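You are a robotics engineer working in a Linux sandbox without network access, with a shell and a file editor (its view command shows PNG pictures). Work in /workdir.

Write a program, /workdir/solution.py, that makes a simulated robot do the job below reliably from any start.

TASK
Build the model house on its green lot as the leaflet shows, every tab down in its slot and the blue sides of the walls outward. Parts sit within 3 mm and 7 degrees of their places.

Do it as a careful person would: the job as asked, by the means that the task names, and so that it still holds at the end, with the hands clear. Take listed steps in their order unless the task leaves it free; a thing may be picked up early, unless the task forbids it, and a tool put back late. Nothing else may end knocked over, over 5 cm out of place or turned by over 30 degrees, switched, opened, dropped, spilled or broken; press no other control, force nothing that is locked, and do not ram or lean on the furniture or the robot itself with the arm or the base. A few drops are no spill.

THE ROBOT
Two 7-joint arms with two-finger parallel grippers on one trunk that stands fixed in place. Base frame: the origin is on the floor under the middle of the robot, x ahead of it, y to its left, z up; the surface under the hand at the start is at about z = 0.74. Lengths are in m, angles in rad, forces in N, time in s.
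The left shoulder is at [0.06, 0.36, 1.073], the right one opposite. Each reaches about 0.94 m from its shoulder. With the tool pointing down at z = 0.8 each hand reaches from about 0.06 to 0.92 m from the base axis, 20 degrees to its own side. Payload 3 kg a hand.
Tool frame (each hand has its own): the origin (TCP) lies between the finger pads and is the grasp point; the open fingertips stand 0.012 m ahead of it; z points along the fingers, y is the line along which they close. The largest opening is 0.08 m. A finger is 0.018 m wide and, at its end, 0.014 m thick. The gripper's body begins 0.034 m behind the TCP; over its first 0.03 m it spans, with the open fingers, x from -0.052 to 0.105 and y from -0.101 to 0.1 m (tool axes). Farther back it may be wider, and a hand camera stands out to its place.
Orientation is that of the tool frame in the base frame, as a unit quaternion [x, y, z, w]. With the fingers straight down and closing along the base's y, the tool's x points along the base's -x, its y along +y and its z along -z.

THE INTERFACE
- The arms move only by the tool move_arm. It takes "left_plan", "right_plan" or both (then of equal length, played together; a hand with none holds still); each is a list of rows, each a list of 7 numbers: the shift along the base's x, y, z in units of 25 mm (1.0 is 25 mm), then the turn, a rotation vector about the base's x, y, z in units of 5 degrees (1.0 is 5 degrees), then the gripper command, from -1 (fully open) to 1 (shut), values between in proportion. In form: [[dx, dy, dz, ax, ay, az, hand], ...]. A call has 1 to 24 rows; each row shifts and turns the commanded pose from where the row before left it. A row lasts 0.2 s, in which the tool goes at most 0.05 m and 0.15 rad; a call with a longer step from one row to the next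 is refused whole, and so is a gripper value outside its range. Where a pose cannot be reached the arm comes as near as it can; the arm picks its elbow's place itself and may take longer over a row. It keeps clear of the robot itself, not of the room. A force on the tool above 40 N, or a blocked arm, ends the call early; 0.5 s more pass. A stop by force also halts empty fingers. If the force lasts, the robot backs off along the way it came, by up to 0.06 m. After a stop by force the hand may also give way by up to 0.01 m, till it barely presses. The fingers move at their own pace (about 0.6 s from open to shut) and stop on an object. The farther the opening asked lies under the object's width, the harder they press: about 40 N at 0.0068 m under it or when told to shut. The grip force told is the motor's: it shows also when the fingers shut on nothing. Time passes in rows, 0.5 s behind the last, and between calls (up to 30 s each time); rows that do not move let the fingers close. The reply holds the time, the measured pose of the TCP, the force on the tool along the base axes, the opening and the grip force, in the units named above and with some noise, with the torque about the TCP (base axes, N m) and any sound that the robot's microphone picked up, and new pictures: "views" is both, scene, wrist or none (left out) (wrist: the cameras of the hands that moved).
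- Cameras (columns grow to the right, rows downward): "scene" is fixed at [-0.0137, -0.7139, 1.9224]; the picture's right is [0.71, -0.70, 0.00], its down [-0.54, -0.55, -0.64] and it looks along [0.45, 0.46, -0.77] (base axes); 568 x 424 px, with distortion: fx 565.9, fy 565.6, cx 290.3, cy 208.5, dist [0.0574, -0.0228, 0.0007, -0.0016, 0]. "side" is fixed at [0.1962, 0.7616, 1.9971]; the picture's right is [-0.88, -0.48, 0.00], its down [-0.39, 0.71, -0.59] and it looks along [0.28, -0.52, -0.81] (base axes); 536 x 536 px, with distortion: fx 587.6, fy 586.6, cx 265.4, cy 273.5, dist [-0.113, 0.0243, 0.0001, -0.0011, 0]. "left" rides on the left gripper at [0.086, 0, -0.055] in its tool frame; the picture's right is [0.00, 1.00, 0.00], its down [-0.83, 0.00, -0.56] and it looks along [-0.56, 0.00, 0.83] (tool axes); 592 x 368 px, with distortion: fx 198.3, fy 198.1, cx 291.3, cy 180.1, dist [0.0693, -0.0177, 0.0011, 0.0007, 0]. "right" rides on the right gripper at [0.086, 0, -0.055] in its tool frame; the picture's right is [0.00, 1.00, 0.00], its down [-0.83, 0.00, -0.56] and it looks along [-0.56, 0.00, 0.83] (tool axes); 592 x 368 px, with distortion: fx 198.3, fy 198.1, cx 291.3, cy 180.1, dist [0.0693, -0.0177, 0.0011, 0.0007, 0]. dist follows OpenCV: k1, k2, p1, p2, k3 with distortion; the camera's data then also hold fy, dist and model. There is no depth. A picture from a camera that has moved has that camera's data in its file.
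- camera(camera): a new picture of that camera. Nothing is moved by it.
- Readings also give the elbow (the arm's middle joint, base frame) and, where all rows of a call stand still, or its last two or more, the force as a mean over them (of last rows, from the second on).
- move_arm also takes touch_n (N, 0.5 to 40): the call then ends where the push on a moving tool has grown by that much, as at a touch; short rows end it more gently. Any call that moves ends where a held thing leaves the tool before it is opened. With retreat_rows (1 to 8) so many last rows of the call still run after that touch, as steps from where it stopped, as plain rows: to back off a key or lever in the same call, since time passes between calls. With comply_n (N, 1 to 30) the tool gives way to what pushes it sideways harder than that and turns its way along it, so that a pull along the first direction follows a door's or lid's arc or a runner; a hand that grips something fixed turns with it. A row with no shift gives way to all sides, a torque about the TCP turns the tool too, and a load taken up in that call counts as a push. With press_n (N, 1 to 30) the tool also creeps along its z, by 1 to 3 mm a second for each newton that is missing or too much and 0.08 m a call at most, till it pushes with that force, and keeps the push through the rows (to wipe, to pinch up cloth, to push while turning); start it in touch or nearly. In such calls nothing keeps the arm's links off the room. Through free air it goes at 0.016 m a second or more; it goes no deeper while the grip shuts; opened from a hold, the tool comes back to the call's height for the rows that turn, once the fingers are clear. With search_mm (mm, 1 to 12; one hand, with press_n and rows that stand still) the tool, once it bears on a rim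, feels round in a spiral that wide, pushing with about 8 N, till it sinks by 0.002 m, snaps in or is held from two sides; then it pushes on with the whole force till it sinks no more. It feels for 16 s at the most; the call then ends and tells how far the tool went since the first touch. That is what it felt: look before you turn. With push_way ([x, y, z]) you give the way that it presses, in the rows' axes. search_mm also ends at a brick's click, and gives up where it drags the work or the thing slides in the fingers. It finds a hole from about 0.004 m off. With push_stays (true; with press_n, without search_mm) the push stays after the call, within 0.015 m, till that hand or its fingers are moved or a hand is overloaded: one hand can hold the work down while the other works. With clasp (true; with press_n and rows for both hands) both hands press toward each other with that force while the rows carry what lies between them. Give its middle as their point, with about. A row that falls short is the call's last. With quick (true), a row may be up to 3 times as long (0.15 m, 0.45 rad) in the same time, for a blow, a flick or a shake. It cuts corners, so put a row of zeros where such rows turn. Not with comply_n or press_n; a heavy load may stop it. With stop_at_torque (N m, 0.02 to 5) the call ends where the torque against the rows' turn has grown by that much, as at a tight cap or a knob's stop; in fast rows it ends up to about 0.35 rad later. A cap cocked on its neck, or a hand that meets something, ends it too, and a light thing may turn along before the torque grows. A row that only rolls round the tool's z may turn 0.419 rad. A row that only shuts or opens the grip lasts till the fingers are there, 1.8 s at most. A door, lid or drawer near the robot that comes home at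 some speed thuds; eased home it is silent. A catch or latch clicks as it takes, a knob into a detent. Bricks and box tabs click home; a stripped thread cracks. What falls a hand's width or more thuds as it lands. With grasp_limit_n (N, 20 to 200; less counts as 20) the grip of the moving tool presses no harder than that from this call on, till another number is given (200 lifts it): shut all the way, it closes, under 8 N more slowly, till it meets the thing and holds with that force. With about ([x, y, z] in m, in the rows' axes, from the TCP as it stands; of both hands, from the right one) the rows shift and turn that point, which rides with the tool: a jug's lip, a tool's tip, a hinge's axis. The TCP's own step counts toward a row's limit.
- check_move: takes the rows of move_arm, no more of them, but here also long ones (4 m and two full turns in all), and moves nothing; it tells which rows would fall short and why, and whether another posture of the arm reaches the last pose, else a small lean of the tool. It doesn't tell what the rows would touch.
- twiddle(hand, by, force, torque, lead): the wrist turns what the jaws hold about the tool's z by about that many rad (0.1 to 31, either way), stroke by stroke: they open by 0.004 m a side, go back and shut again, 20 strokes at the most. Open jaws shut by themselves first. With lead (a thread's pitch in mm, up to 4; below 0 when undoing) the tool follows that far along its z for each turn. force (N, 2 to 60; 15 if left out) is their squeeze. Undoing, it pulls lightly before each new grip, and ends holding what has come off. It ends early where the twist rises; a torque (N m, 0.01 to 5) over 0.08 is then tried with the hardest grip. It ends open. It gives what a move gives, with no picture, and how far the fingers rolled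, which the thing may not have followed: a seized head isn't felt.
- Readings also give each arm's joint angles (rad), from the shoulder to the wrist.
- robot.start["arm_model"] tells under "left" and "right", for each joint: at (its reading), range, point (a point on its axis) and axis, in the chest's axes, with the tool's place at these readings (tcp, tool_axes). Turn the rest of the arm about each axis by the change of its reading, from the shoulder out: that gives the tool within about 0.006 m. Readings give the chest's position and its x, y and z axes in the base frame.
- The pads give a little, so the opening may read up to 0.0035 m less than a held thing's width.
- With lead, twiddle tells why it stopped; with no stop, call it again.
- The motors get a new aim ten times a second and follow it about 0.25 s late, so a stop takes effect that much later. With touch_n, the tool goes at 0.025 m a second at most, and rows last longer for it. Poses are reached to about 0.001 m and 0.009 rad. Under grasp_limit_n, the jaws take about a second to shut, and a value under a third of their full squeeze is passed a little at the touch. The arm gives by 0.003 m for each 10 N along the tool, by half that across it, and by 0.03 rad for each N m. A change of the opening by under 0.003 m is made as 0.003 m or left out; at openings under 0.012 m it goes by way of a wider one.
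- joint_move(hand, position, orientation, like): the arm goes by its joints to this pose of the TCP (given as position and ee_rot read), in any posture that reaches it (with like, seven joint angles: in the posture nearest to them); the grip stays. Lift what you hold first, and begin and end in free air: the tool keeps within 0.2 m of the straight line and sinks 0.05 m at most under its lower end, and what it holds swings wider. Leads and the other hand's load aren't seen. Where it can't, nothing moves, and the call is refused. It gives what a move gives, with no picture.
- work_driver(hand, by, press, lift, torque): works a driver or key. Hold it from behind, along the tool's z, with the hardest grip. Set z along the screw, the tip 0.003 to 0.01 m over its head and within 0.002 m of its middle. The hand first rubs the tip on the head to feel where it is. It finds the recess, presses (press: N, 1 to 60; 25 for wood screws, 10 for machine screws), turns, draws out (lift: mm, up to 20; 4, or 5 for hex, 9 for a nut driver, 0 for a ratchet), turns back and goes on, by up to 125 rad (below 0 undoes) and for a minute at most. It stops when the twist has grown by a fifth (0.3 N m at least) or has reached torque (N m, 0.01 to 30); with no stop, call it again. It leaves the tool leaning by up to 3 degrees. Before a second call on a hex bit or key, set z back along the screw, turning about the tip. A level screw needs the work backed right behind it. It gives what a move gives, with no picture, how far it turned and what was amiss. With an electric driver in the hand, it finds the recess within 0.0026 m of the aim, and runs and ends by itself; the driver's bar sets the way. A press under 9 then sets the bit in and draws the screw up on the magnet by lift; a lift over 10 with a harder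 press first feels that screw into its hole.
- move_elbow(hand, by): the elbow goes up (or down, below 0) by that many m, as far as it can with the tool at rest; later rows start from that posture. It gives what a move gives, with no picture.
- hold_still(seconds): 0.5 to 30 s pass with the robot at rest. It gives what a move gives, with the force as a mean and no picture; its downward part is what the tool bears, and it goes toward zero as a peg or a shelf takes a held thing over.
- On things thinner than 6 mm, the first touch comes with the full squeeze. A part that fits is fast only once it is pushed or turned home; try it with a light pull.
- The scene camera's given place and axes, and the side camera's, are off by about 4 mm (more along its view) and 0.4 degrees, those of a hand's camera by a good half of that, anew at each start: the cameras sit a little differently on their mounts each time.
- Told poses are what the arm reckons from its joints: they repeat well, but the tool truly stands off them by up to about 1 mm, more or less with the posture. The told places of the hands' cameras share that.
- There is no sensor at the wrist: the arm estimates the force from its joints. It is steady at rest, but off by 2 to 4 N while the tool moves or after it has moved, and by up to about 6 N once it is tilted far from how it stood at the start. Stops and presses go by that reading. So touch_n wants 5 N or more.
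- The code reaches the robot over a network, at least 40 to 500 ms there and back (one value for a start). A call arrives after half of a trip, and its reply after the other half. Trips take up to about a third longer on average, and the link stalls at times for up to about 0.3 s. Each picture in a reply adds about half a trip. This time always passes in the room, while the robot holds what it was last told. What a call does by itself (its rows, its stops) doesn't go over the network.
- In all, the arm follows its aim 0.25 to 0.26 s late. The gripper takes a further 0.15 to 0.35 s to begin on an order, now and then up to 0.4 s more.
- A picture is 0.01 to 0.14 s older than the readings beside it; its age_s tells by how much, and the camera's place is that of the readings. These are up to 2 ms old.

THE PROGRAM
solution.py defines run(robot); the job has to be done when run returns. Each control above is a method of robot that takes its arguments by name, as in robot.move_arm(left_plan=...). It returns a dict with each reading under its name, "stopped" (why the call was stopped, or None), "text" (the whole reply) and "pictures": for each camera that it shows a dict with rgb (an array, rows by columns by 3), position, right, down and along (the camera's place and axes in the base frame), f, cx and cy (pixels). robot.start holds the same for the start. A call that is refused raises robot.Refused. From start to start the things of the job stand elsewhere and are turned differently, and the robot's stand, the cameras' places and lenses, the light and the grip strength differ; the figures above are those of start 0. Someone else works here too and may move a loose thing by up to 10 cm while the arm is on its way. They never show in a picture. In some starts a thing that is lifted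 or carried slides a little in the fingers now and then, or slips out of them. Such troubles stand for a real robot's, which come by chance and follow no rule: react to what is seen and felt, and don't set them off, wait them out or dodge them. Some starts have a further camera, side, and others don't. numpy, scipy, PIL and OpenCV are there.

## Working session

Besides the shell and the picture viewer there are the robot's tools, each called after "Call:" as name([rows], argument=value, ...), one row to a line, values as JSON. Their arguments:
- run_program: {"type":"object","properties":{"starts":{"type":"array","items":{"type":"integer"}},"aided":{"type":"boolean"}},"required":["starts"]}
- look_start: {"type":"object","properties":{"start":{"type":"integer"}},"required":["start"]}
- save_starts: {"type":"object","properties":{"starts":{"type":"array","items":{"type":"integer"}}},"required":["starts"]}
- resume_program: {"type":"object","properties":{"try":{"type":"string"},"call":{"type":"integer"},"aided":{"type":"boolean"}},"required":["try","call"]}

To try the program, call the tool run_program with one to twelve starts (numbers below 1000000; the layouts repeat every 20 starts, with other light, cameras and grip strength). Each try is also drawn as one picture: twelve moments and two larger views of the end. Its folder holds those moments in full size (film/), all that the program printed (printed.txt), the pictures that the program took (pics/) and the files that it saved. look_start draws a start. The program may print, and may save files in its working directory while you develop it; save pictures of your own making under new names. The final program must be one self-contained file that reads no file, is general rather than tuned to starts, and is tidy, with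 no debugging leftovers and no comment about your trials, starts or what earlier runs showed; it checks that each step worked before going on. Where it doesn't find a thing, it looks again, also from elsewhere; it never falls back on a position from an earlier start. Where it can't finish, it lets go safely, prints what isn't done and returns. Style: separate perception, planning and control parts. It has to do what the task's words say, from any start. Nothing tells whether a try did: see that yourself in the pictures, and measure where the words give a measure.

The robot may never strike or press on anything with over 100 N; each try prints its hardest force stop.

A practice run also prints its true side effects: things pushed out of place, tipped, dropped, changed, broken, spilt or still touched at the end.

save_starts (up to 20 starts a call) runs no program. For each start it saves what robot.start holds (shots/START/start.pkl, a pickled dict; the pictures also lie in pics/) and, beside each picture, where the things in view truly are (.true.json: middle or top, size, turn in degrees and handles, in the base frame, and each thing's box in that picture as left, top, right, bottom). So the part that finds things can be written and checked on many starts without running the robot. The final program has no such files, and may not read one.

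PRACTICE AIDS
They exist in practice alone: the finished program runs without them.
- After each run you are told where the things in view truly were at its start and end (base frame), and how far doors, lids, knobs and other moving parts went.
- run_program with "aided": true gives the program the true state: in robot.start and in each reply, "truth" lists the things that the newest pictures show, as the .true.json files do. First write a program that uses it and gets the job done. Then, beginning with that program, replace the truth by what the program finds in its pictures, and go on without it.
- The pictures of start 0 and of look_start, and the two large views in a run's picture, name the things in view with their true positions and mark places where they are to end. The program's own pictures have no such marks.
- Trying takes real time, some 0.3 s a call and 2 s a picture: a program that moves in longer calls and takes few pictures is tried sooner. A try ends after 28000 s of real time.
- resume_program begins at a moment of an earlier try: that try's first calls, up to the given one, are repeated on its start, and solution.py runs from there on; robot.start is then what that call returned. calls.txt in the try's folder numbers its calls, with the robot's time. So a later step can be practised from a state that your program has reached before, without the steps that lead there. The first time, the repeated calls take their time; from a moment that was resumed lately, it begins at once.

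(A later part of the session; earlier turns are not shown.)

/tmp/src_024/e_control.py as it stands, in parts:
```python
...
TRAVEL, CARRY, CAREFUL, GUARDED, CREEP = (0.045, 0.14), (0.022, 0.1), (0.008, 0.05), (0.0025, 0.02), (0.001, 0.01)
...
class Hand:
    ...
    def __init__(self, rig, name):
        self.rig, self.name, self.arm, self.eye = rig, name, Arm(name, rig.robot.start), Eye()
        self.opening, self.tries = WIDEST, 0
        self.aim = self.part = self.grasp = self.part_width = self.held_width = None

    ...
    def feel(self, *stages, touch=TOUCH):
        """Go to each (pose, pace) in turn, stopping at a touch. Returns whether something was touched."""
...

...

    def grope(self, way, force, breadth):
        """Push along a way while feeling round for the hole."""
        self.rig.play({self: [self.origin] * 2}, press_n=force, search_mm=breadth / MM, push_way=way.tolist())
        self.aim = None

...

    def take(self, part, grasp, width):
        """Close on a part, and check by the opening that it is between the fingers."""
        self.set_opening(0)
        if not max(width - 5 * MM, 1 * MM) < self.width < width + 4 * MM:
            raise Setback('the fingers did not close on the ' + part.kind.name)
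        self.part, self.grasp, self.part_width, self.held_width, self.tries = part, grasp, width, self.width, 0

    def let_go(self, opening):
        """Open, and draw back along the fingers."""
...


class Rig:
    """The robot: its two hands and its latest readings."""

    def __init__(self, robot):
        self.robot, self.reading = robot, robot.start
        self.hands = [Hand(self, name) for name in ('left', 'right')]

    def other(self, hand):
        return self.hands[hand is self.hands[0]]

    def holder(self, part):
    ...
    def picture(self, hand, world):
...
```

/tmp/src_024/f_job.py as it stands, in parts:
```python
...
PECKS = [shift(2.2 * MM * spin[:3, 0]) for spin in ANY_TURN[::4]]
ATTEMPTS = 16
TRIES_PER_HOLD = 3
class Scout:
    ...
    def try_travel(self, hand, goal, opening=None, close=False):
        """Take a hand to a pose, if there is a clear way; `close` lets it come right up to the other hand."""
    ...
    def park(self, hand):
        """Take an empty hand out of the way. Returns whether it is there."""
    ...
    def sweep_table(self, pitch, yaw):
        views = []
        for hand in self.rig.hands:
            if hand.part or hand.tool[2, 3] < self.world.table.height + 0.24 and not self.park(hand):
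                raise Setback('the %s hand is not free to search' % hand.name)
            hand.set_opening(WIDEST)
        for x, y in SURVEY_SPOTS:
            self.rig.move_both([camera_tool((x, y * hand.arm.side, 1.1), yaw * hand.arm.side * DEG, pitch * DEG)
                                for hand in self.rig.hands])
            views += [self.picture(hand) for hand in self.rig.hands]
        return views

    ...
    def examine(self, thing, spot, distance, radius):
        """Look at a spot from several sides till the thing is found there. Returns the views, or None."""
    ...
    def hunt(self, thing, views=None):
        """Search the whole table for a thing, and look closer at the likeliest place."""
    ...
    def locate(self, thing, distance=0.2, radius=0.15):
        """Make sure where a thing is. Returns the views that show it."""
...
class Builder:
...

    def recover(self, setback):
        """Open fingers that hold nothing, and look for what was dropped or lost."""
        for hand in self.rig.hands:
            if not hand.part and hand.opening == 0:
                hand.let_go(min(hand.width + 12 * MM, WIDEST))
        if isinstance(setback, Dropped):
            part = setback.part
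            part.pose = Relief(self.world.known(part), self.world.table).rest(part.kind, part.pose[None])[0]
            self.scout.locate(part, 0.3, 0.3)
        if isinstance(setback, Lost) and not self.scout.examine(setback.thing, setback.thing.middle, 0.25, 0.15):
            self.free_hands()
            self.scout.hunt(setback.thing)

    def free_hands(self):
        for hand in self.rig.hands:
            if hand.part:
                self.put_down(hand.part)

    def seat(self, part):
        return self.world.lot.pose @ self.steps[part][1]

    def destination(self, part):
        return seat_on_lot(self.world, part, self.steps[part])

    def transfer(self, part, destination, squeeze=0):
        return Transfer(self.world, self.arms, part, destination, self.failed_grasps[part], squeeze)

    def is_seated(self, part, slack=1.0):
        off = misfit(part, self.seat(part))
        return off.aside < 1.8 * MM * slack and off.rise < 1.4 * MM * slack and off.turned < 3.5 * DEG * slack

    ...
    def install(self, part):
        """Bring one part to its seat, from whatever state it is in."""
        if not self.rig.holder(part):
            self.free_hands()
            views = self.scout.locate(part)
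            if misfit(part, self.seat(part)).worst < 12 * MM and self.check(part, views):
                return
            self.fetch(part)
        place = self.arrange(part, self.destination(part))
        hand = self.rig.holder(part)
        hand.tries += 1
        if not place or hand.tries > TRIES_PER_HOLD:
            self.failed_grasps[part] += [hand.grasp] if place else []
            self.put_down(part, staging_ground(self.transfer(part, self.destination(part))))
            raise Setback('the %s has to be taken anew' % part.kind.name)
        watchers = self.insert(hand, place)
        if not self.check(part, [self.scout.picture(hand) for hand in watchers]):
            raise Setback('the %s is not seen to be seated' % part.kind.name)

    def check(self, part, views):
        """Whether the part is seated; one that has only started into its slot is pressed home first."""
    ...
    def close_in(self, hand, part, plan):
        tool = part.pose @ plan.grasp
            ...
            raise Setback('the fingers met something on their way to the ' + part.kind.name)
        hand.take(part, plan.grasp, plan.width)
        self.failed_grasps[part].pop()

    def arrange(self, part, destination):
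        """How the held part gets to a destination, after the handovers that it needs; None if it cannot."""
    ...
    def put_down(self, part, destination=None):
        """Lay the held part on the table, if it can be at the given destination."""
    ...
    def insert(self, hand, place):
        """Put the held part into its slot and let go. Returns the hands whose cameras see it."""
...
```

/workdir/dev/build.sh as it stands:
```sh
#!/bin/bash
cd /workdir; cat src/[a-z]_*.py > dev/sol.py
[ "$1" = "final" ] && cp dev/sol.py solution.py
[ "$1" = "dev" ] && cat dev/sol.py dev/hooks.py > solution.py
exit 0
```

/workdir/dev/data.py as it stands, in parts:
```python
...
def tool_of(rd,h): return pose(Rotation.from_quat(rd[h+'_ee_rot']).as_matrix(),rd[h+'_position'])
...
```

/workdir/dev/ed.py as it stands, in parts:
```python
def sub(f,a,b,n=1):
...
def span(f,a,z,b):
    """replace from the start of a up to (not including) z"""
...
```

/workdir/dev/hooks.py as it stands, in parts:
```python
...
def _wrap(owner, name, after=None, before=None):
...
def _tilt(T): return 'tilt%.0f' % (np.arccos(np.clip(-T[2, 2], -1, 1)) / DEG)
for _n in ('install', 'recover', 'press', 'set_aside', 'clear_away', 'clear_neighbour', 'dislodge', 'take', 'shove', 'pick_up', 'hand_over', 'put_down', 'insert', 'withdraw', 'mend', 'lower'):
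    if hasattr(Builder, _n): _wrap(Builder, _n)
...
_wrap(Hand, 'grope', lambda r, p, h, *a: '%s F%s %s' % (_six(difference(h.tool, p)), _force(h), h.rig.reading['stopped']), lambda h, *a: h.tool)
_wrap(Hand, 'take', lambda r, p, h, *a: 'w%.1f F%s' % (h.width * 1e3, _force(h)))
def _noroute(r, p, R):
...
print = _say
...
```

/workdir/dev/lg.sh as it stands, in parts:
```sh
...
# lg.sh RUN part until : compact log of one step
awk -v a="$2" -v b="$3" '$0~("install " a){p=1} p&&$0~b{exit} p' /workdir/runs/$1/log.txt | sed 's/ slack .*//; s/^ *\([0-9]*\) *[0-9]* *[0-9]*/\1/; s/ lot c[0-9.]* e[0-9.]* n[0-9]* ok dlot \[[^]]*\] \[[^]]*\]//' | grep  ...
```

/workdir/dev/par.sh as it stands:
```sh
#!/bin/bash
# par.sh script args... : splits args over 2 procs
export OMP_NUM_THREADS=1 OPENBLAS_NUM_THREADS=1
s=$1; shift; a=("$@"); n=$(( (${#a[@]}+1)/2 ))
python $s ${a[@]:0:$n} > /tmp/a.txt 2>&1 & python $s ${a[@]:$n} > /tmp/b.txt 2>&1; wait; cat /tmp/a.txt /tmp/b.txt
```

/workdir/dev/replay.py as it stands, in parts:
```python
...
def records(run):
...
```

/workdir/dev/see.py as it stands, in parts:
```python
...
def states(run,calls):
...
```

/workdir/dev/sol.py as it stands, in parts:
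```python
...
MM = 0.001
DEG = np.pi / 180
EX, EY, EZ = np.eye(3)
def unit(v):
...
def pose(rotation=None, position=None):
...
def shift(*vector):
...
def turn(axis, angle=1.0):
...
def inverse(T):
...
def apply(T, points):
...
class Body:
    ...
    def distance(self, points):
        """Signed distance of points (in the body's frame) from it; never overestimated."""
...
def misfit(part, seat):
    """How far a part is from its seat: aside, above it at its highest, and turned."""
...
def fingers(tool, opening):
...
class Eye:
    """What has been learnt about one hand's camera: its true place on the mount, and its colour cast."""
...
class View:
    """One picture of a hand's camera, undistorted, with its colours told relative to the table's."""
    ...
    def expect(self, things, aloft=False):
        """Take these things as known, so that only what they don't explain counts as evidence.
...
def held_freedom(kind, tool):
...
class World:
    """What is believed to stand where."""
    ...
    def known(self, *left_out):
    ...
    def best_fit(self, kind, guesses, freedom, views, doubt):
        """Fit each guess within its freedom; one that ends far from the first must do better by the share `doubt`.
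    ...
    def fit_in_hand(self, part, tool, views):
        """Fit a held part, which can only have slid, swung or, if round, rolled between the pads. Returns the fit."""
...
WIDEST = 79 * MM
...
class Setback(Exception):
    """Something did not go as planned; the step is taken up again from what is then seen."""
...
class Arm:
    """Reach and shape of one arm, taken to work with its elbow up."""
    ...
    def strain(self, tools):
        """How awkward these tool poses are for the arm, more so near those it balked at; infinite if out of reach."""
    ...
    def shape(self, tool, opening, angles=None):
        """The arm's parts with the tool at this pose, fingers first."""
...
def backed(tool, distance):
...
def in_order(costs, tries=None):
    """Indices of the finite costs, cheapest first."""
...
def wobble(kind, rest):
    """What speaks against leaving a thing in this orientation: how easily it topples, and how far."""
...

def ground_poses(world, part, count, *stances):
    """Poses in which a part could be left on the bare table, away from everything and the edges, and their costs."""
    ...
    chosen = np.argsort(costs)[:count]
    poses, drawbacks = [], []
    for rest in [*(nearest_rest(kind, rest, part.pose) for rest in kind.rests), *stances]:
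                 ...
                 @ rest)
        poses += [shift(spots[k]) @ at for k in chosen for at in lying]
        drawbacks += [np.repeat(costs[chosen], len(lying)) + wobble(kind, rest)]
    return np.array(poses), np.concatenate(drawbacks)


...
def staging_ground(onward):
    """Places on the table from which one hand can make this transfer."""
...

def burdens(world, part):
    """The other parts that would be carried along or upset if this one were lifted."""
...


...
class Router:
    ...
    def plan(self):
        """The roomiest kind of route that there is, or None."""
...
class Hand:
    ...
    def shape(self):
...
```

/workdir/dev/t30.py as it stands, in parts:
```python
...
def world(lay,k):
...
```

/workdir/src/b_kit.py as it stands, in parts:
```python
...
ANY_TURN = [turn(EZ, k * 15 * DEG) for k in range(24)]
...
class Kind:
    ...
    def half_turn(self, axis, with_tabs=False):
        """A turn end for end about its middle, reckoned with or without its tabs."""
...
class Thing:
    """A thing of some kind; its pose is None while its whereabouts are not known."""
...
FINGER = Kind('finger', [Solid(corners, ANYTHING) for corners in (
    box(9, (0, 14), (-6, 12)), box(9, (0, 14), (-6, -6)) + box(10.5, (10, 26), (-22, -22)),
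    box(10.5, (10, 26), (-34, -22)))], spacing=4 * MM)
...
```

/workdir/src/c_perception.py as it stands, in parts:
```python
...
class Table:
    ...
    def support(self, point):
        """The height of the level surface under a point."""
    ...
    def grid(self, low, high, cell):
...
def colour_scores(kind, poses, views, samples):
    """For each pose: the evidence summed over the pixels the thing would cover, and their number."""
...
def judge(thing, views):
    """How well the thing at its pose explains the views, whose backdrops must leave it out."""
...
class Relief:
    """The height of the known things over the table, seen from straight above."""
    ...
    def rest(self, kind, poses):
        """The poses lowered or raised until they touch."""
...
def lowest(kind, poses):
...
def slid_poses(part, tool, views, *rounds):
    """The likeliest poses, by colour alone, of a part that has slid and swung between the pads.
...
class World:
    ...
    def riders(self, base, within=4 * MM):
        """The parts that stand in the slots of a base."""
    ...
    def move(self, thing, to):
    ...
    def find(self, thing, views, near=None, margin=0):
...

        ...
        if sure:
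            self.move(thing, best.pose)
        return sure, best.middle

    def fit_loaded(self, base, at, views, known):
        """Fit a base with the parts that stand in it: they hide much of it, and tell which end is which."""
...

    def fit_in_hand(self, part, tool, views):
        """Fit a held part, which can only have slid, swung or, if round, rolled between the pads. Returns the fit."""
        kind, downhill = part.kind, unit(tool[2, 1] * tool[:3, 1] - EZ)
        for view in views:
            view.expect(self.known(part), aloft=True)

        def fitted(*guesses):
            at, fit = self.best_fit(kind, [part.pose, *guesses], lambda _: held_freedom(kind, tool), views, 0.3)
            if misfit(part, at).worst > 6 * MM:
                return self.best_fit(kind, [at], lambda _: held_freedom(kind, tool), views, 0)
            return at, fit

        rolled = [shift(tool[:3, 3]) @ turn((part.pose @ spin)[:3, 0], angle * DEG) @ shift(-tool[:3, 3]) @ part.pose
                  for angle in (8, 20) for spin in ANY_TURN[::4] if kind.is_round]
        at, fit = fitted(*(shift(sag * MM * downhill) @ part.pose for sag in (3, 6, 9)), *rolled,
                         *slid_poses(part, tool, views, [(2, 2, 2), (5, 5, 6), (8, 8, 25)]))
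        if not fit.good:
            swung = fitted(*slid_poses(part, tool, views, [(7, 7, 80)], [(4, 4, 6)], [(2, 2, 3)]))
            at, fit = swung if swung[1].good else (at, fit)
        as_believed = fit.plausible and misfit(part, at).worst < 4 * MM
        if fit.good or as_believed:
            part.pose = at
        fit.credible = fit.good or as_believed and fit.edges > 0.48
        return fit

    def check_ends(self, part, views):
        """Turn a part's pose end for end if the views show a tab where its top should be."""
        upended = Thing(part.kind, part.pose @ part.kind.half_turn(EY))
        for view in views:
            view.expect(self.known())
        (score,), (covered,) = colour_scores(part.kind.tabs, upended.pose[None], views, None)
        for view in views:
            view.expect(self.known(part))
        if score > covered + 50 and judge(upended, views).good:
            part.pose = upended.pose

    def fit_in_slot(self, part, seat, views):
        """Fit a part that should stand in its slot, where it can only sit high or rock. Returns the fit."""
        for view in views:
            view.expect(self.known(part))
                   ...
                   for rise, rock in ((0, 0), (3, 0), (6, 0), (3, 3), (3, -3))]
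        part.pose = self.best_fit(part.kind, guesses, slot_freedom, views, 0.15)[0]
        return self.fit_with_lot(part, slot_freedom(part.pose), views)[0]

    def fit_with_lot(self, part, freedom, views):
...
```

```bash
cd /workdir/dev; cat > stream.py <<'E'
"""stream(run, word): yields (n, world as believed before the pictures, views, log line) for each log line with that word"""
from see import *
def stream(run,word):
    SS=states(run,0); want={}
    for l in open(f'/workdir/runs/{run}/log.txt'):
        if word in l and l.split()[0].isdigit(): want.setdefault(int(l.split()[0]),l)
    rd=None; pics=[]
    for i,(name,k,r) in enumerate(records(run)):
        if i==0: A={h:Arm(h,r) for h in('left','right')}
        if name!='camera': rd=r; moved=True
        else: pics=pics[-4:]+[(i,k['camera'],r,rd)]
        if i in want and i in SS and name=='camera':
            S=SS[i-1]; w=World(); vars(w.table).update(S['table']); w.arms=list(A.values()); w.after=SS[i]
            for t,p in zip([w.stand,*w.bases,*w.parts],S['poses']): t.pose=p
            eyes={}; w.held=None; w.S=S; w.truth=r.get('truth')
            for hn,mount,col,part,grasp,pw,tool,width in S['hands']:
                e=eyes[hn]=Eye(); e.mount,e.table_colour=mount,col
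                if part is not None: w.held,w.tool,w.hand,w.grasp,w.width=w.parts[part],tool,hn,grasp,pw
            def view(h,r,rd):
                o='left' if h=='right' else 'right'
                return View(eyes[h],r['pictures'][h],fingers(tool_of(rd,h),rd[h+'_gripper_width'])+A[o].shape(tool_of(rd,o),rd[o+'_gripper_width'],np.array(rd[o+'_joint angles'])),w.known(),w.table)
            w.last=lambda c: [view(*p[1:]) for p in pics[-c:]]
            yield i,w,[view(*p[1:]) for p in pics if p[3] is rd],want[i]
def error(w,p):
    key=p.kind.name.split()[0]
    c=[(p.middle-t['centre'])*1e3 for t in w.truth or [] if key in t['name']]
    return min(c,key=np.linalg.norm) if c else np.full(3,np.nan)
E
cat > t62.py <<'E'
from stream import *
import sol
rows=[]
bf=World.best_fit
for s in sys.argv[1:]:
  for n,w,V,l in stream('024_start'+s,'fit_in_hand'):
    p=w.held
    if p is None: continue
    p0=p.pose; e0=error(w,p)
    for v in V: v.expect(w.known(p),aloft=True)
    near=w.best_fit(p.kind,[p0],lambda _:held_freedom(p.kind,w.tool),V,0)[1]
    f=w.fit_in_hand(p,w.tool,V); e1=error(w,p); m=misfit(p,p0).worst*1e3
    if m>5 or not f.good or np.linalg.norm(e1)>4.5:
        print(s,n,p.kind.name,'prior',e0.round(0),'now',e1.round(0),'moved %.0f'%m,'| near c%.1f e%.2f n%.0f m%.0f %s'%(near.colour,near.edges,near.covered,near.matched,near.good),'| c%.1f e%.2f n%.0f m%.0f %s'%(f.colour,f.edges,f.covered,f.matched,f.good),flush=True)
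E
./build.sh; ./par.sh t62.py 300 301 303 304 305 306 307 308 309 310
```

```text
300 314 gable prior [-4. -4. 43.] now [1. 0. 1.] moved 99 | near c0.7 e0.15 n12735 m75 False | c2.1 e0.73 n14962 m628 True
300 325 gable prior [12. -5. 46.] now [ 2.  0. -0.] moved 109 | near c0.4 e0.21 n12359 m90 False | c1.8 e0.81 n14922 m766 True
300 336 gable prior [-7. -7. 47.] now [1. 0. 0.] moved 112 | near c0.6 e0.19 n12628 m87 False | c2.2 e0.80 n15762 m761 True
300 348 gable prior [12. 22. 42.] now [12. 22. 42.] moved 0 | near c0.3 e0.22 n11451 m95 False | c1.0 e0.22 n8728 m86 False
300 360 gable prior [-7. -8. 49.] now [ 1.  1. -0.] moved 116 | near c0.6 e0.19 n13011 m93 False | c2.3 e0.79 n18874 m838 True
300 371 gable prior [11. -6. 48.] now [ 1. -1. -1.] moved 116 | near c0.3 e0.20 n12860 m83 False | c2.1 e0.91 n19746 m1004 True
300 383 gable prior [12. 22. 44.] now [12. 22. 44.] moved 0 | near c0.2 e0.22 n11574 m102 False | c0.2 e0.22 n11574 m102 False
300 394 gable prior [12. 22. 45.] now [12. 22. 45.] moved 0 | near c0.2 e0.22 n11656 m98 False | c0.2 e0.22 n11656 m98 False
300 406 gable prior [ -8. -10.  50.] now [3. 2. 1.] moved 119 | near c0.6 e0.20 n12461 m95 False | c2.2 e0.76 n15613 m691 True
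300 418 gable prior [ -9. -10.  51.] now [ 2. -1. -1.] moved 122 | near c0.6 e0.18 n13857 m90 False | c2.3 e0.87 n22712 m999 True
300 429 gable prior [  3. -26.  55.] now [ 2. -1. -0.] moved 141 | near c0.5 e0.20 n12041 m82 False | c2.2 e0.80 n20799 m869 True
300 441 gable prior [ 6. 22. 57.] now [ 0. -1. -0.] moved 142 | near c0.1 e0.18 n11696 m82 False | c1.9 e0.87 n17477 m825 True
300 453 gable prior [  4. -27.  56.] now [2. 0. 0.] moved 143 | near c0.4 e0.17 n11338 m70 False | c2.2 e0.80 n19362 m809 True
300 464 gable prior [-16. -19.  58.] now [2. 1. 1.] moved 144 | near c0.4 e0.16 n12582 m74 False | c2.2 e0.83 n17455 m784 True
300 477 gable prior [ 6. 22. 59.] now [ 1. -1.  1.] moved 144 | near c0.0 e0.13 n12807 m57 False | c2.1 e0.89 n22356 m952 True
301 284 door wall prior [1. 3. 1.] now [1. 2. 0.] moved 2 | near c2.2 e0.42 n44715 m301 False | c2.2 e0.42 n44715 m301 False
301 447 porch prior [ 1. -1. -1.] now [-18.  -3.   4.] moved 43 | near c1.0 e0.86 n1124 m66 True | c1.0 e0.99 n1590 m57 True
301 450 porch prior [-18.  -3.   4.] now [-18.  -3.   4.] moved 0 | near c1.6 e0.99 n2957 m57 True | c1.6 e0.99 n2957 m57 True
301 456 porch prior [-15.  -3. -27.] now [ 4.  0. -2.] moved 70 | near c-0.2 e0.21 n4922 m60 False | c1.9 e0.70 n5456 m474 True
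301 461 porch prior [-16.  -3. -27.] now [ 3.  0. -2.] moved 70 | near c-0.0 e0.32 n4518 m61 False | c1.7 e0.73 n5232 m494 True
301 471 porch prior [ 12. -16.  25.] now [ 12. -16.  25.] moved 0 | near c1.3 e0.23 n3043 m37 False | c1.1 e0.39 n8119 m212 False
301 486 porch prior [-19.  -6.  26.] now [-19.  -6.  26.] moved 0 | near c0.6 e0.17 n6409 m81 False | c1.5 e0.37 n8731 m202 False
301 594 chimney prior [-2. -2. -7.] now [-1. -2. -7.] moved 1 | near c2.1 e0.99 n19809 m112 True | c2.1 e0.99 n19809 m112 True
301 606 chimney prior [-0. -0. -7.] now [ 0. -0. -7.] moved 0 | near c1.4 e0.78 n5304 m315 True | c1.4 e0.78 n5304 m315 True
301 611 chimney prior [ 0. -1. -8.] now [ 0. -1. -9.] moved 0 | near c1.2 e0.77 n5065 m288 True | c1.2 e0.77 n5065 m288 True
303 461 gable prior [38.  1. 10.] now [-1.  0.  1.] moved 92 | near c0.4 e0.07 n54292 m54 False | c2.2 e0.86 n31404 m797 True
303 758 cherry tree prior [-0. -0.  7.] now [-1.  1.  2.] moved 5 | near c1.9 e0.44 n8099 m99 False | c2.5 e0.85 n7329 m182 True
303 824 cypress prior [ 1. -1.  3.] now [-0. -0.  1.] moved 5 | near c2.4 e0.90 n8394 m258 True | c2.4 e0.90 n8394 m258 True
304 548 cypress prior [-1.  1. -0.] now [-3.  3. -4.] moved 21 | near c1.5 e0.72 n644 m44 True | c2.5 e0.95 n437 m3 True
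304 554 cypress prior [ 2.  2. -6.] now [-0.  0. -0.] moved 22 | near c0.1 e0.44 n1385 m38 False | c1.1 e0.84 n1839 m109 True
304 738 sign prior [-0.  1. -1.] now [ 1.  1. -1.] moved 1 | near c1.7 e0.55 n1704 m258 False | c1.7 e0.55 n1704 m258 False
304 799 fence prior [-1.  1.  0.] now [-1.  1.  0.] moved 1 | near c2.1 e0.57 n2545 m214 False | c2.1 e0.57 n2545 m214 False
306 354 porch prior [-0. -1.  0.] now [-0. -1.  0.] moved 0 | near c-0.1 e0.86 n964 m88 False | c-0.1 e0.86 n964 m88 False
306 365 porch prior [-2. -1.  0.] now [-2. -1.  0.] moved 0 | near c-0.4 e0.85 n785 m91 False | c-0.4 e0.82 n796 m81 False
306 761 fence prior [ 1.  2. -3.] now [ 2.  2. -5.] moved 2 | near c2.2 e0.64 n2696 m332 True | c2.2 e0.64 n2696 m332 True
306 765 fence prior [ 2.  1. -8.] now [ 2.  0. -7.] moved 1 | near c2.5 e0.62 n2487 m280 True | c2.5 e0.62 n2487 m280 True
307 484 roof prior [0. 0. 8.] now [-0. -0.  1.] moved 8 | near c2.6 e0.55 n70910 m814 False | c2.9 e0.80 n68021 m1217 True
308 193 window wall prior [-0.  0.  8.] now [-0.  1.  0.] moved 10 | near c2.1 e0.56 n12263 m239 False | c2.8 e0.71 n9874 m329 True
309 432 roof prior [-0.  1.  9.] now [-0.  1.  2.] moved 7 | near c2.7 e0.37 n74006 m453 False | c2.9 e0.81 n70618 m996 True
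```

```bash
cd /workdir/dev; cat > /tmp/p.py <<'E'
from ed import *
span('c',"    def fit_in_hand(self, part, tool, views):","        as_believed = ",'''    def fit_in_hand(self, part, tool, views):
        """Fit a held part, which can only have slid, swung or, if round, rolled between the pads. Returns the fit.

        A pose far from the believed one must match more edges, not only a larger share of fewer.
        """
        def fitted(*guesses):
            return self.best_fit(part.kind, guesses, lambda _: held_freedom(part.kind, tool), views, 0.3)

        def contested(*guesses):
            at, fit = fitted(part.pose, *guesses)
            if misfit(part, at).worst < 6 * MM:
                return at, fit
            far, near = fitted(at), fitted(part.pose)
            return far if far[1].matched > near[1].matched + 20 else near

        for view in views:
            view.expect(self.known(part), aloft=True)
        downhill = unit(tool[2, 1] * tool[:3, 1] - EZ)
        rolled = [shift(tool[:3, 3]) @ turn((part.pose @ spin)[:3, 0], angle * DEG) @ shift(-tool[:3, 3]) @ part.pose
                  for angle in (8, 20) for spin in ANY_TURN[::4] if part.kind.is_round]
        at, fit = contested(*(shift(sag * MM * downhill) @ part.pose for sag in (3, 6, 9)), *rolled,
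                            *slid_poses(part, tool, views, [(2, 2, 2), (5, 5, 6), (8, 8, 25)]))
        if not fit.good:
            swung = contested(*slid_poses(part, tool, views, [(7, 7, 80)], [(4, 4, 6)], [(2, 2, 3)]))
            at, fit = swung if swung[1].good else (at, fit)
''')
E
PYTHONPATH=. python /tmp/p.py; ./build.sh; ./par.sh t62.py 301 303 304 305 306 307 308 309 310 | cut -c1-170
cat > t63.py <<'E'
from stream import *
for s in sys.argv[1:]:
  for word in (' search ','fit_with_lot'):
   for n,w,V,l in stream('024_start'+s,word):
    for t,p in zip([w.stand,*w.bases,*w.parts],w.after['poses']): t.pose=p
    if word==' search ':
        name=l.split('search ')[1].split(' v')[0]
        if ' at [' not in l: continue
        c=int(l.split(' v')[1].split()[0]); at=np.array(l.split(' at [')[1].split(']')[0].split(),float)*1e-3
        P=[p for p in w.parts if p.kind.name==name and p.pose is not None and np.linalg.norm(p.middle-at)<.003]
        if c>5: continue
        V=w.last(c)
    else:
        if len(V)<2: V=w.last(2)
        P=[w.held] if w.held else [p for p in w.riders(w.lot)][-1:]
    for p in P[:1]:
        if not p.kind.tabs: continue
        up=Thing(p.kind,p.pose@p.kind.half_turn(EY))
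        for v in V: v.expect(w.known())
        (sc,),(cv,)=colour_scores(p.kind.tabs,up.pose[None],V,None)
        if sc>0.3*cv+5:
            for v in V: v.expect(w.known(p))
            print(s,n,word,p.kind.name,'score %.0f covered %.0f'%(sc,cv),error(w,p).round(0),judge(up,V).good,flush=True)
E
./par.sh t63.py 300 301 303 304 305 306 307 308 309 310
```

```text
301 284 door wall prior [1. 3. 1.] now [1. 2. 0.] moved 2 | near c2.2 e0.42 n44715 m301 False | c2.2 e0.42 n44715 m301 False
301 450 porch prior [-18.  -3.   4.] now [-18.  -3.   4.] moved 0 | near c1.6 e0.99 n2957 m57 True | c1.6 e0.99 n2957 m57 True
301 456 porch prior [-15.  -3. -27.] now [ 4.  0. -2.] moved 70 | near c-0.2 e0.21 n4922 m60 False | c1.9 e0.70 n5456 m474 True
301 461 porch prior [-16.  -3. -27.] now [ 3.  0. -2.] moved 70 | near c-0.0 e0.32 n4518 m61 False | c1.7 e0.73 n5232 m494 True
301 471 porch prior [ 12. -16.  25.] now [ 12. -16.  25.] moved 0 | near c1.3 e0.23 n3043 m37 False | c1.1 e0.39 n8119 m212 False
301 486 porch prior [-19.  -6.  26.] now [-19.  -6.  26.] moved 0 | near c0.6 e0.17 n6409 m81 False | c1.5 e0.37 n8731 m202 False
301 594 chimney prior [-2. -2. -7.] now [-1. -2. -7.] moved 1 | near c2.1 e0.99 n19809 m112 True | c2.1 e0.99 n19809 m112 True
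301 606 chimney prior [-0. -0. -7.] now [ 0. -0. -7.] moved 0 | near c1.4 e0.78 n5304 m315 True | c1.4 e0.78 n5304 m315 True
301 611 chimney prior [ 0. -1. -8.] now [ 0. -1. -9.] moved 0 | near c1.2 e0.77 n5065 m288 True | c1.2 e0.77 n5065 m288 True
303 461 gable prior [38.  1. 10.] now [-1.  0.  1.] moved 92 | near c0.4 e0.07 n54292 m54 False | c2.2 e0.86 n31404 m797 True
303 758 cherry tree prior [-0. -0.  7.] now [-1.  1.  2.] moved 5 | near c1.9 e0.44 n8099 m99 False | c2.5 e0.85 n7329 m182 True
303 824 cypress prior [ 1. -1.  3.] now [-0. -0.  1.] moved 5 | near c2.4 e0.90 n8394 m258 True | c2.4 e0.90 n8394 m258 True
304 554 cypress prior [ 2.  2. -6.] now [-0.  0. -0.] moved 22 | near c0.1 e0.44 n1385 m38 False | c1.1 e0.84 n1839 m109 True
304 738 sign prior [-0.  1. -1.] now [ 1.  1. -1.] moved 1 | near c1.7 e0.55 n1704 m258 False | c1.7 e0.55 n1704 m258 False
304 799 fence prior [-1.  1.  0.] now [-1.  1.  0.] moved 1 | near c2.1 e0.57 n2545 m214 False | c2.1 e0.57 n2545 m214 False
306 354 porch prior [-0. -1.  0.] now [-0. -1.  0.] moved 0 | near c-0.1 e0.86 n964 m88 False | c-0.1 e0.86 n964 m88 False
306 365 porch prior [-2. -1.  0.] now [-2. -1.  0.] moved 0 | near c-0.4 e0.85 n785 m91 False | c-0.4 e0.82 n796 m81 False
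306 761 fence prior [ 1.  2. -3.] now [ 2.  2. -5.] moved 2 | near c2.2 e0.64 n2696 m332 True | c2.2 e0.64 n2696 m332 True
306 765 fence prior [ 2.  1. -8.] now [ 2.  0. -7.] moved 1 | near c2.5 e0.62 n2487 m280 True | c2.5 e0.62 n2487 m280 True
307 484 roof prior [0. 0. 8.] now [-0. -0.  1.] moved 8 | near c2.6 e0.55 n70910 m814 False | c2.9 e0.80 n68021 m1217 True
308 193 window wall prior [-0.  0.  8.] now [-0.  1.  0.] moved 10 | near c2.1 e0.56 n12263 m239 False | c2.8 e0.71 n9874 m329 True
309 432 roof prior [-0.  1.  9.] now [-0.  1.  2.] moved 7 | near c2.7 e0.37 n74006 m453 False | c2.9 e0.81 n70618 m996 True
301 574  search  chimney score 160 covered 132 [8. 1. 0.] True
301 577  search  chimney score 197 covered 177 [8. 1. 0.] True
301 581  search  chimney score 726 covered 480 [7. 1. 0.] True
301 606 fit_with_lot chimney score 1054 covered 873 [ 0. -0. -8.] True
301 611 fit_with_lot chimney score 1099 covered 855 [ 0. -1. -9.] True
301 615 fit_with_lot chimney score 1366 covered 598 [ 0.  0. -8.] True
301 624 fit_with_lot chimney score 4753 covered 2019 [ 0.  0. -8.] True
```

```bash
cd /workdir/dev; awk '$1>=735 && $1<=830' ../runs/024_start306/log.txt | sed 's/ slack .*//; s/ lot c[0-9.]* e[0-9.]* n[0-9]* ok dlot \[[^]]*\] \[[^]]*\]//' | cut -c1-150 | grep -v "locate" | head -70;  python see.py 024_start306 4 600 500 14 756 761 765
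```

```text
 736  1577  150     confirm True c2.3 e0.80 n6240 ok [-1.1 -0.8 -0.1] [0.2 0.2 0. ] ERR[-0.3  0.  -1.3]
 737  1581  150     feel left - left [ 0.8  0.4 -0.7] [ 0.  -0.3  0. ] F[-0.7 -0.1  0.4] w40.7
 738  1583  150     feel left - left [1.  0.6 1.9] [-0.2  0.2  0.1] F[-2.5 -0.5  5.4] w40.7
 739  1584  150     take w30.8 F[-1.6 -1.2  5.6]
 740  1586  150     feel left - left [-0.1 -0.4 -1.7] [ 0.2 -0.1  0. ] F[ 0.8 -2.5 -1. ] w30.8
 740  1586  150  place NONE
 740  1586  150  hand_over left
 746  1600  151   fit_in_hand c1.5 e0.70 n12336 ok in tool [ 0.2 -0.  -0.9] [ 0.1  0.  -0.1] ERR[-0.2  0.3  0.6]
 747  1605  151   feel right - left [ 0.1  0.3 -0.3] [-0.   0.  -0.1] F[ 1.9 -4.  -0.4] w21.4
 748  1607  151   feel right - left [0.5 0.3 0. ] [-0.   0.  -0.1] F[ 0.8 -1.7 -0.7] w21.4
 749  1608  151   take w4.1 F[ 1.  -1.3 -0.4]
 752  1616  151  place right tilt13 k4 c3.5
 752  1616  151  insert right
 754  1622  151   raise_elbow right 0.11->0.05
 756  1628  152   post_observer d(tool) [250. 174. 142.]
 758  1628  152   fit_in_hand c2.3 e0.73 n2668 ok in tool [-1.1 -0.2  2.9] [ 0.1  0.1 -0.1] ERR[ 0.8  0.1 -2.6]
 758  1628  152   fit_with_lot part c2.3 e0.72 n2588 ok seat [-1.7 -4.7 20.1] [9.9 0.1 0.1]
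 759  1631  152   feel right - left [0.  0.3 0.7] [0.1 0.1 0.1] F[-1.8  1.7 -1.5] w4.0
 761  1631  153   fit_in_hand c2.2 e0.64 n2696 ok in tool [-0.4 -0.   1.5] [ 0.  -0.1  0. ] ERR[ 1.6  1.8 -4.7]
 761  1631  153   fit_with_lot part c2.3 e0.63 n2595 ok seat [-1.  -3.8 21.5] [10.   0.7 -0. ]
 761  1631  153   lower right
 762  1636  153    feel right - left [ 0.4  0.3 -0.3] [-0.  -0.1 -0.1] F[-2.   0.2 -0.5] w4.0
 763  1639  153    feel right - left [ 0.5  0.  -0.1] [-0.  -0.1  0. ] F[-1.7  0.6 -0.1] w4.0
 765  1639  154   fit_in_hand c2.5 e0.62 n2487 ok in tool [ 0.6 -0.  -0.1] [0.  0.5 0. ] ERR[ 1.9  0.4 -7.3]
 765  1639  154   fit_with_lot part c2.5 e0.62 n2456 ok seat [ 0.4 -0.1  2.9] [10.1 -0.3  0. ]
 769  1644  155  fit_with_lot part c2.0 e0.59 n2577 ok seat [-0.2  0.2 -0.8] [ 0.2 -0.8  0.3]
 769  1644  155 mend
 771  1650  155   raise_elbow right 0.14->0.02
 775  1658  155   raise_elbow left 0.09->0.04
 778  1665  155   raise_elbow left 0.21->0.00
 781  1670  156   fit_with_lot part c0.0 e0.00 n0 BAD seat [-0.   0.8 -0.3] [0.  0.  0.1]
 781  1670  156   fit_with_lot part c0.0 e0.00 n0 BAD seat [-0.   0.  -0.1] [-0.  0.  0.]
 781  1670  157   fit_with_lot part c0.0 e0.00 n0 BAD seat [-0.  0. -0.] [-0.  0.  0.]
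 781  1670  157   fit_with_lot part c0.0 e0.00 n0 BAD seat [ 0.  0. -0.] [-0. -0.  0.]
 781  1670  157   fit_with_lot part c2.6 e0.83 n2978 ok seat [ 0.2 -0.   0.1] [-0.1  0.5  0.1]
 781  1670  158   fit_with_lot part c2.5 e0.79 n2143 ok seat [-0.1 -0.1 -0.2] [ 0.4 -0.4  0.3]
 781  1670  158   fit_with_lot part c2.1 e0.93 n4232 ok seat [ 0.3  0.1 -0.6] [0.5 0.3 0.4]
 781  1670  159   fit_with_lot part c2.2 e0.70 n3570 ok seat [ 0.  -0.1 -0.2] [-0.2  0.2  0.1]
 781  1670  159   fit_with_lot part c1.2 e0.83 n7595 ok seat [ 0.1  0.3 -0.5] [-0.3  0.1  0. ]
 781  1670  160   fit_with_lot part c2.8 e0.73 n49834 ok seat [ 0.3 -0.1 -0.6] [-0.   0.1  0.2]
 781  1670  160   fit_with_lot part c2.6 e0.85 n11517 ok seat [0.2 0.5 0.3] [-0.   0.4  0. ]
 781  1670  161   fit_with_lot part c2.4 e0.87 n2292 ok seat [-0.2 -0.1 -0. ] [-0.1 -0.2 -0. ]
 781  1670  162   fit_with_lot part c1.8 e0.92 n3445 ok seat [ 0.1  0.2 -0.2] [-0. -0.  0.]
 781  1670  162   fit_with_lot part c1.7 e0.77 n2237 ok seat [ 0.2 -0.4 -0.6] [-0.3  0.4  0.1]
 781  1670  163   fit_with_lot part c1.5 e0.66 n5073 ok seat [ 0.   0.2 -0.3] [-0.1 -0.1 -0.1]
 781  1670  163  inspect []
 781  1670  163 withdraw
 782  1682  163 SAY the house is built
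```

View /workdir/v/a.png

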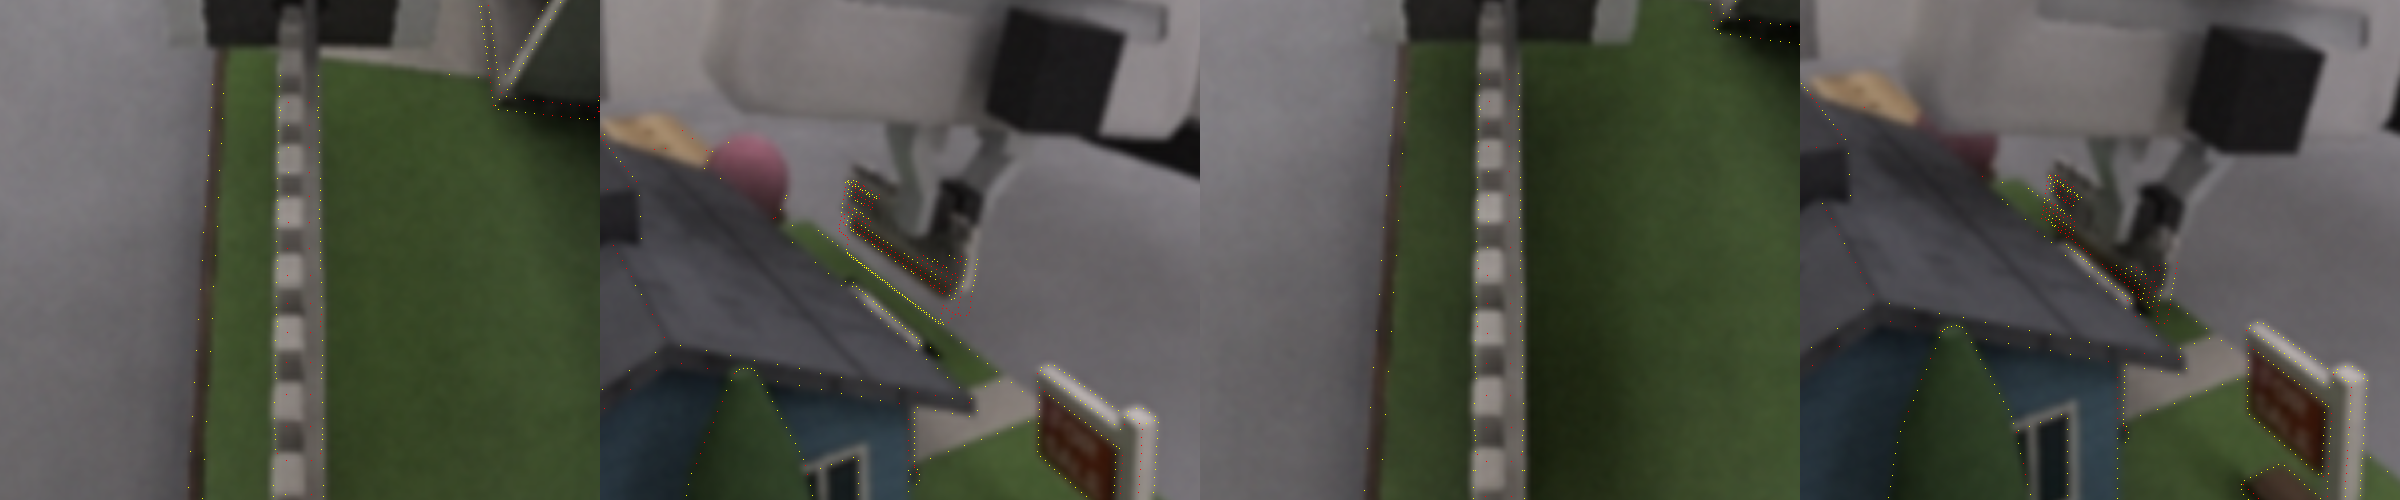

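```bash
cd /workdir/dev; cat > /tmp/p.py <<'E'
from ed import *
span('c',"    def check_ends(self, part, views):","    def fit_in_slot",'''    def check_ends(self, part, views):
        """Turn a part's pose end for end if the views show a tab where its top should be."""
        if not part.kind.tabs:
            return
        upended = Thing(part.kind, part.pose @ part.kind.half_turn(EY))
        for view in views:
            view.expect(self.known())
        (score,), (covered,) = colour_scores(part.kind.tabs, upended.pose[None], views, None)
        for view in views:
            view.expect(self.known(part))
        if score > 0.7 * covered + 20 and judge(upended, views).good:
            part.pose = upended.pose

''')
sub('c',"""            self.move(thing, best.pose)
        return sure, best.middle""","""            self.move(thing, best.pose)
        if sure and thing in self.parts:
            self.check_ends(thing, views)
        return sure, best.middle""")
sub('c',"""views, 0.15)[0]
        return self.fit_with_lot""","""views, 0.15)[0]
        self.check_ends(part, views)
        return self.fit_with_lot""")
span('d',"def ground_poses(","    poses, drawbacks = [], []",'''def free_spots(world, part, count):
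    """Points of the bare table near a part but away from everything else and from the edges, and their costs."""
    table = world.table
    spots = table.grid((table.low[0] + 0.09, table.low[1] + 0.15), (0.76, table.high[1] - 0.15), 0.05).reshape(-1, 3)
    free = np.min([thing.kind.body.distance(apply(inverse(thing.pose), spots + 0.005 * EZ))
                   for thing in world.known(part)], 0) - part.kind.body.radius
    costs = np.linalg.norm((spots - part.middle)[:, :2], axis=1) + 5 * np.exp(-free / 0.03)
    chosen = np.argsort(costs)[:count]
    return spots[chosen], costs[chosen]


def over_free_ground(world, arm, part):
    """Tool poses, best first, from which a part can be lowered onto the bare table however it hangs in the fingers."""
    spots, costs = free_spots(world, part, 30)
    lows = np.array([shift(spot) @ spin @ turn(EY, np.pi) for spot in spots for spin in ANY_TURN[::3]])
    highs = shift(0, 0, 2 * part.kind.body.radius) @ lows
    return [highs[k] for k, in in_order(np.repeat(costs, 8) + 0.2 * (arm.strain(lows) + arm.strain(highs)), 8)]


def ground_poses(world, part, count, *stances):
    """Poses in which a part could be left on the bare table, and their costs."""
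    kind, (spots, costs) = part.kind, free_spots(world, part, count)
''')
sub('d',"""        poses += [shift(spots[k]) @ at for k in chosen for at in lying]
        drawbacks += [np.repeat(costs[chosen], len(lying)) + wobble(kind, rest)]""","""        poses += [shift(spot) @ at for spot in spots for at in lying]
        drawbacks += [np.repeat(costs, len(lying)) + wobble(kind, rest)]""")
sub('d',"""def burdens(world, part):""","""def is_skimming(table, part, tool):
    \"\"\"Whether fingers at this pose nearly touch the ground, and yet get hold of no more than a rim of the part.\"\"\"
    x, _, z = apply(inverse(tool) @ part.pose, part.kind.body.wire).T
    clearance = lowest(FINGER, tool) - table.support(tool[:3, 3])
    return tool[2, 2] < -0.9 and clearance < 3.5 * MM and (z[np.abs(x) < 9 * MM] > 4.5 * MM).all()


def burdens(world, part):""")
sub('e',"self.opening, self.tries = WIDEST, 0","self.opening, self.setbacks = WIDEST, 0")
sub('e',"""        self.part, self.grasp, self.part_width, self.held_width, self.tries = part, grasp, width, self.width, 0
""","""        self.part, self.grasp, self.part_width, self.held_width, self.setbacks = part, grasp, width, self.width, 0
""")
sub('e',"""    def grope(self, way""","""    def skim(self):
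        \"\"\"Bring the fingertips as low as they can close: the ground is felt more exactly than it is seen.\"\"\"
        if self.feel((shift(0, 0, -7 * MM) @ self.tool, CREEP)):
            self.feel((shift(0, 0, 0.5 * MM) @ self.tool, CREEP))

    def grope(self, way""")
sub('e',"""

class Rig:""","""
    def set_down(self, ground):
        \"\"\"Go straight down till what is held meets something, or the fingers near the ground, and let go.\"\"\"
        self.feel((shift(0, 0, ground + 16 * MM - self.tool[2, 3]) @ self.tool, GUARDED))
        self.let_go(min(self.width + 12 * MM, WIDEST))


class Rig:""")
sub('f',"ATTEMPTS = 16","ATTEMPTS = 24")
span('f',"    def recover(self, setback):","    def free_hands",'''    def recover(self, setback):
        """Open fingers that hold nothing, look for what was dropped or lost, and give up a hopeless hold."""
        for hand in self.rig.hands:
            hand.setbacks += 1
            if not hand.part and hand.opening == 0:
                hand.let_go(min(hand.width + 12 * MM, WIDEST))
        if isinstance(setback, Dropped):
            self.seek_fallen(setback.part)
        for hand in self.rig.hands:
            if hand.part and hand.setbacks >= 2 * TRIES_PER_HOLD:
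                self.abandon(hand)
        if isinstance(setback, Lost) and not self.scout.examine(setback.thing, setback.thing.middle, 0.25, 0.15):
            self.free_hands()
            self.scout.hunt(setback.thing)

    def seek_fallen(self, part):
        part.pose = Relief(self.world.known(part), self.world.table).rest(part.kind, part.pose[None])[0]
        self.scout.locate(part, 0.3, 0.3)

    def abandon(self, hand):
        """Set the held part down by feel alone, on free ground if the hand gets there."""
        part = hand.part
        self.scout.park(self.rig.other(hand))
        for tool in over_free_ground(self.world, hand.arm, part):
            if self.scout.try_travel(hand, tool):
                break
        hand.set_down(self.world.table.height)
        self.seek_fallen(part)

''')
span('f',"        place = self.arrange(part, self.destination(part))\n        hand = self.rig.holder(part)\n        hand.tries","        if not self.check(part, [self.scout.picture(hand) for hand in watchers])",'''        is_futile = self.rig.holder(part).setbacks >= TRIES_PER_HOLD
        place = not is_futile and self.arrange(part, self.destination(part))
        if not place:
            self.failed_grasps[part] += [self.rig.holder(part).grasp] if is_futile else []
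            self.put_down(part, staging_ground(self.transfer(part, self.destination(part))))
            raise Setback('the %s has to be taken anew' % part.kind.name)
        watchers = self.insert(self.rig.holder(part), place)
''')
sub('f',"""        hand.take(part, plan.grasp, plan.width)
""","""        if is_skimming(self.world.table, part, tool):
            hand.skim()
        hand.take(part, plan.width)
""")
sub('e',"    def take(self, part, grasp, width):","    def take(self, part, width):")
sub('e',"""        self.part, self.grasp, self.part_width, self.held_width, self.setbacks = part, grasp, width, self.width, 0
""","""        self.part, self.grasp = part, inverse(part.pose) @ self.tool
        self.part_width, self.held_width, self.setbacks = width, self.width, 0
""")
span('f',"        for hand in self.rig.hands:\n            if hand.part:\n                drop = ","\n\ndef run","""        for hand in self.rig.hands:
            if hand.part:
                hand.set_down(self.world.table.height)
""")
E
PYTHONPATH=. python /tmp/p.py; ./build.sh; grep -n "tries" ../src/e_control.py ../src/f_job.py
```

```text
(no output)
```

```bash
cd /workdir/dev; cat > /tmp/p.py <<'E'
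from ed import *
sub('e',"    def take(self, part, width):","    def take(self, part, grasp, width):")
sub('e',"""        self.part, self.grasp = part, inverse(part.pose) @ self.tool
        self.part_width, self.held_width, self.setbacks = width, self.width, 0
""","""        self.part, self.grasp, self.part_width, self.held_width, self.setbacks = part, grasp, width, self.width, 0
""")
sub('f',"""        if is_skimming(self.world.table, part, tool):
            hand.skim()
        hand.take(part, plan.width)
""","""        deeper = hand.skim() if is_skimming(self.world.table, part, tool) else 0
        hand.take(part, backed(plan.grasp, -deeper), plan.width)
""")
span('e',"    def skim(self):","    def grope",'''    def skim(self):
        """Feel for the ground, and stop with the fingertips just clear of it. Returns how much lower that is."""
        before = self.tool
        if self.feel((shift(0, 0, -7 * MM) @ before, CREEP)):
            self.feel((shift(0, 0, 0.5 * MM) @ self.tool, CREEP))
        return (before - self.tool)[2, 3]

''')
sub('h',"'set_aside', ","'set_aside', 'abandon', ")
sub('h',"_wrap(Hand, 'take',","_wrap(Hand, 'skim', lambda r, p, h: '%.1f' % (r * 1e3))\n_wrap(World, 'check_ends', lambda r, p, w, part, v: part.pose is not p and 'FLIPPED', lambda w, part, v: part.pose)\n_wrap(Hand, 'take',")
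E
PYTHONPATH=. python /tmp/p.py; ./build.sh; python resume.py 024_start300 298 3
```

```text
placed 6
```

Call:
resume_program(try="024_start300", call=298, aided=true)

```text
start 300: the program ran to its end; ended at 883 s after 99 calls; force stops 0; side effects: none; picture: runs/026_start300/film.png
truly, at the start (base frame, m): model lot middle [0.566, 0.073, 0.751], turned 12.0 degrees; notched hall wall middle [0.737, 0.303, 0.778], turned 21.0 degrees; cross wall middle [0.724, 0.335, 0.778], turned 21.0 degrees; cross wall middle [0.712, 0.366, 0.778], turned 21.0 degrees; window wall middle [0.7, 0.398, 0.779], turned 21.0 degrees; door wall middle [0.687, 0.43, 0.779], turned 21.0 degrees; gable wall middle [0.675, 0.461, 0.793], turned 21.0 degrees; gable wall middle [0.663, 0.493, 0.793], turned 21.0 degrees; picket fence middle [0.65, 0.525, 0.764], turned 21.0 degrees; model chimney middle [0.565, -0.16, 0.804], turned -90.0 degrees; model porch middle [0.75, -0.354, 0.766], turned 148.0 degrees; model cypress middle [0.515, -0.456, 0.753], turned -166.0 degrees; model cypress middle [0.651, -0.486, 0.753], turned 153.0 degrees; model cherry tree middle [0.412, -0.135, 0.774], turned -26.0 degrees; model yard sign middle [0.711, -0.412, 0.768], turned 180.0 degrees; model roof middle [0.731, -0.217, 0.764], turned 6.0 degrees
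truly, at the end (base frame, m): model lot middle [0.566, 0.073, 0.751], turned 12.0 degrees; notched hall wall middle [0.55, 0.1, 0.783], turned 12.0 degrees; cross wall middle [0.518, 0.094, 0.783], turned -78.0 degrees; cross wall middle [0.581, 0.107, 0.783], turned -78.0 degrees; window wall middle [0.54, 0.151, 0.785], turned -168.0 degrees; door wall middle [0.56, 0.05, 0.785], turned 12.0 degrees; gable wall middle [0.465, 0.083, 0.798], turned -78.0 degrees; gable wall middle [0.635, 0.118, 0.798], turned 101.0 degrees; picket fence middle [0.652, 0.524, 0.764], turned 21.0 degrees; model chimney middle [0.649, 0.121, 0.809], turned -168.0 degrees; model porch middle [0.529, 0.027, 0.78], turned -168.0 degrees; model cypress middle [0.515, -0.456, 0.753], turned -166.0 degrees; model cypress middle [0.651, -0.486, 0.753], turned 153.0 degrees; model cherry tree middle [0.412, -0.135, 0.774], turned -26.0 degrees; model yard sign middle [0.711, -0.412, 0.768], turned 180.0 degrees; model roof middle [0.731, -0.217, 0.764], turned 6.0 degrees
not done: roof, cherry tree, cypress, cypress, sign, fence
calls 99 sim 883 cpu 13
```

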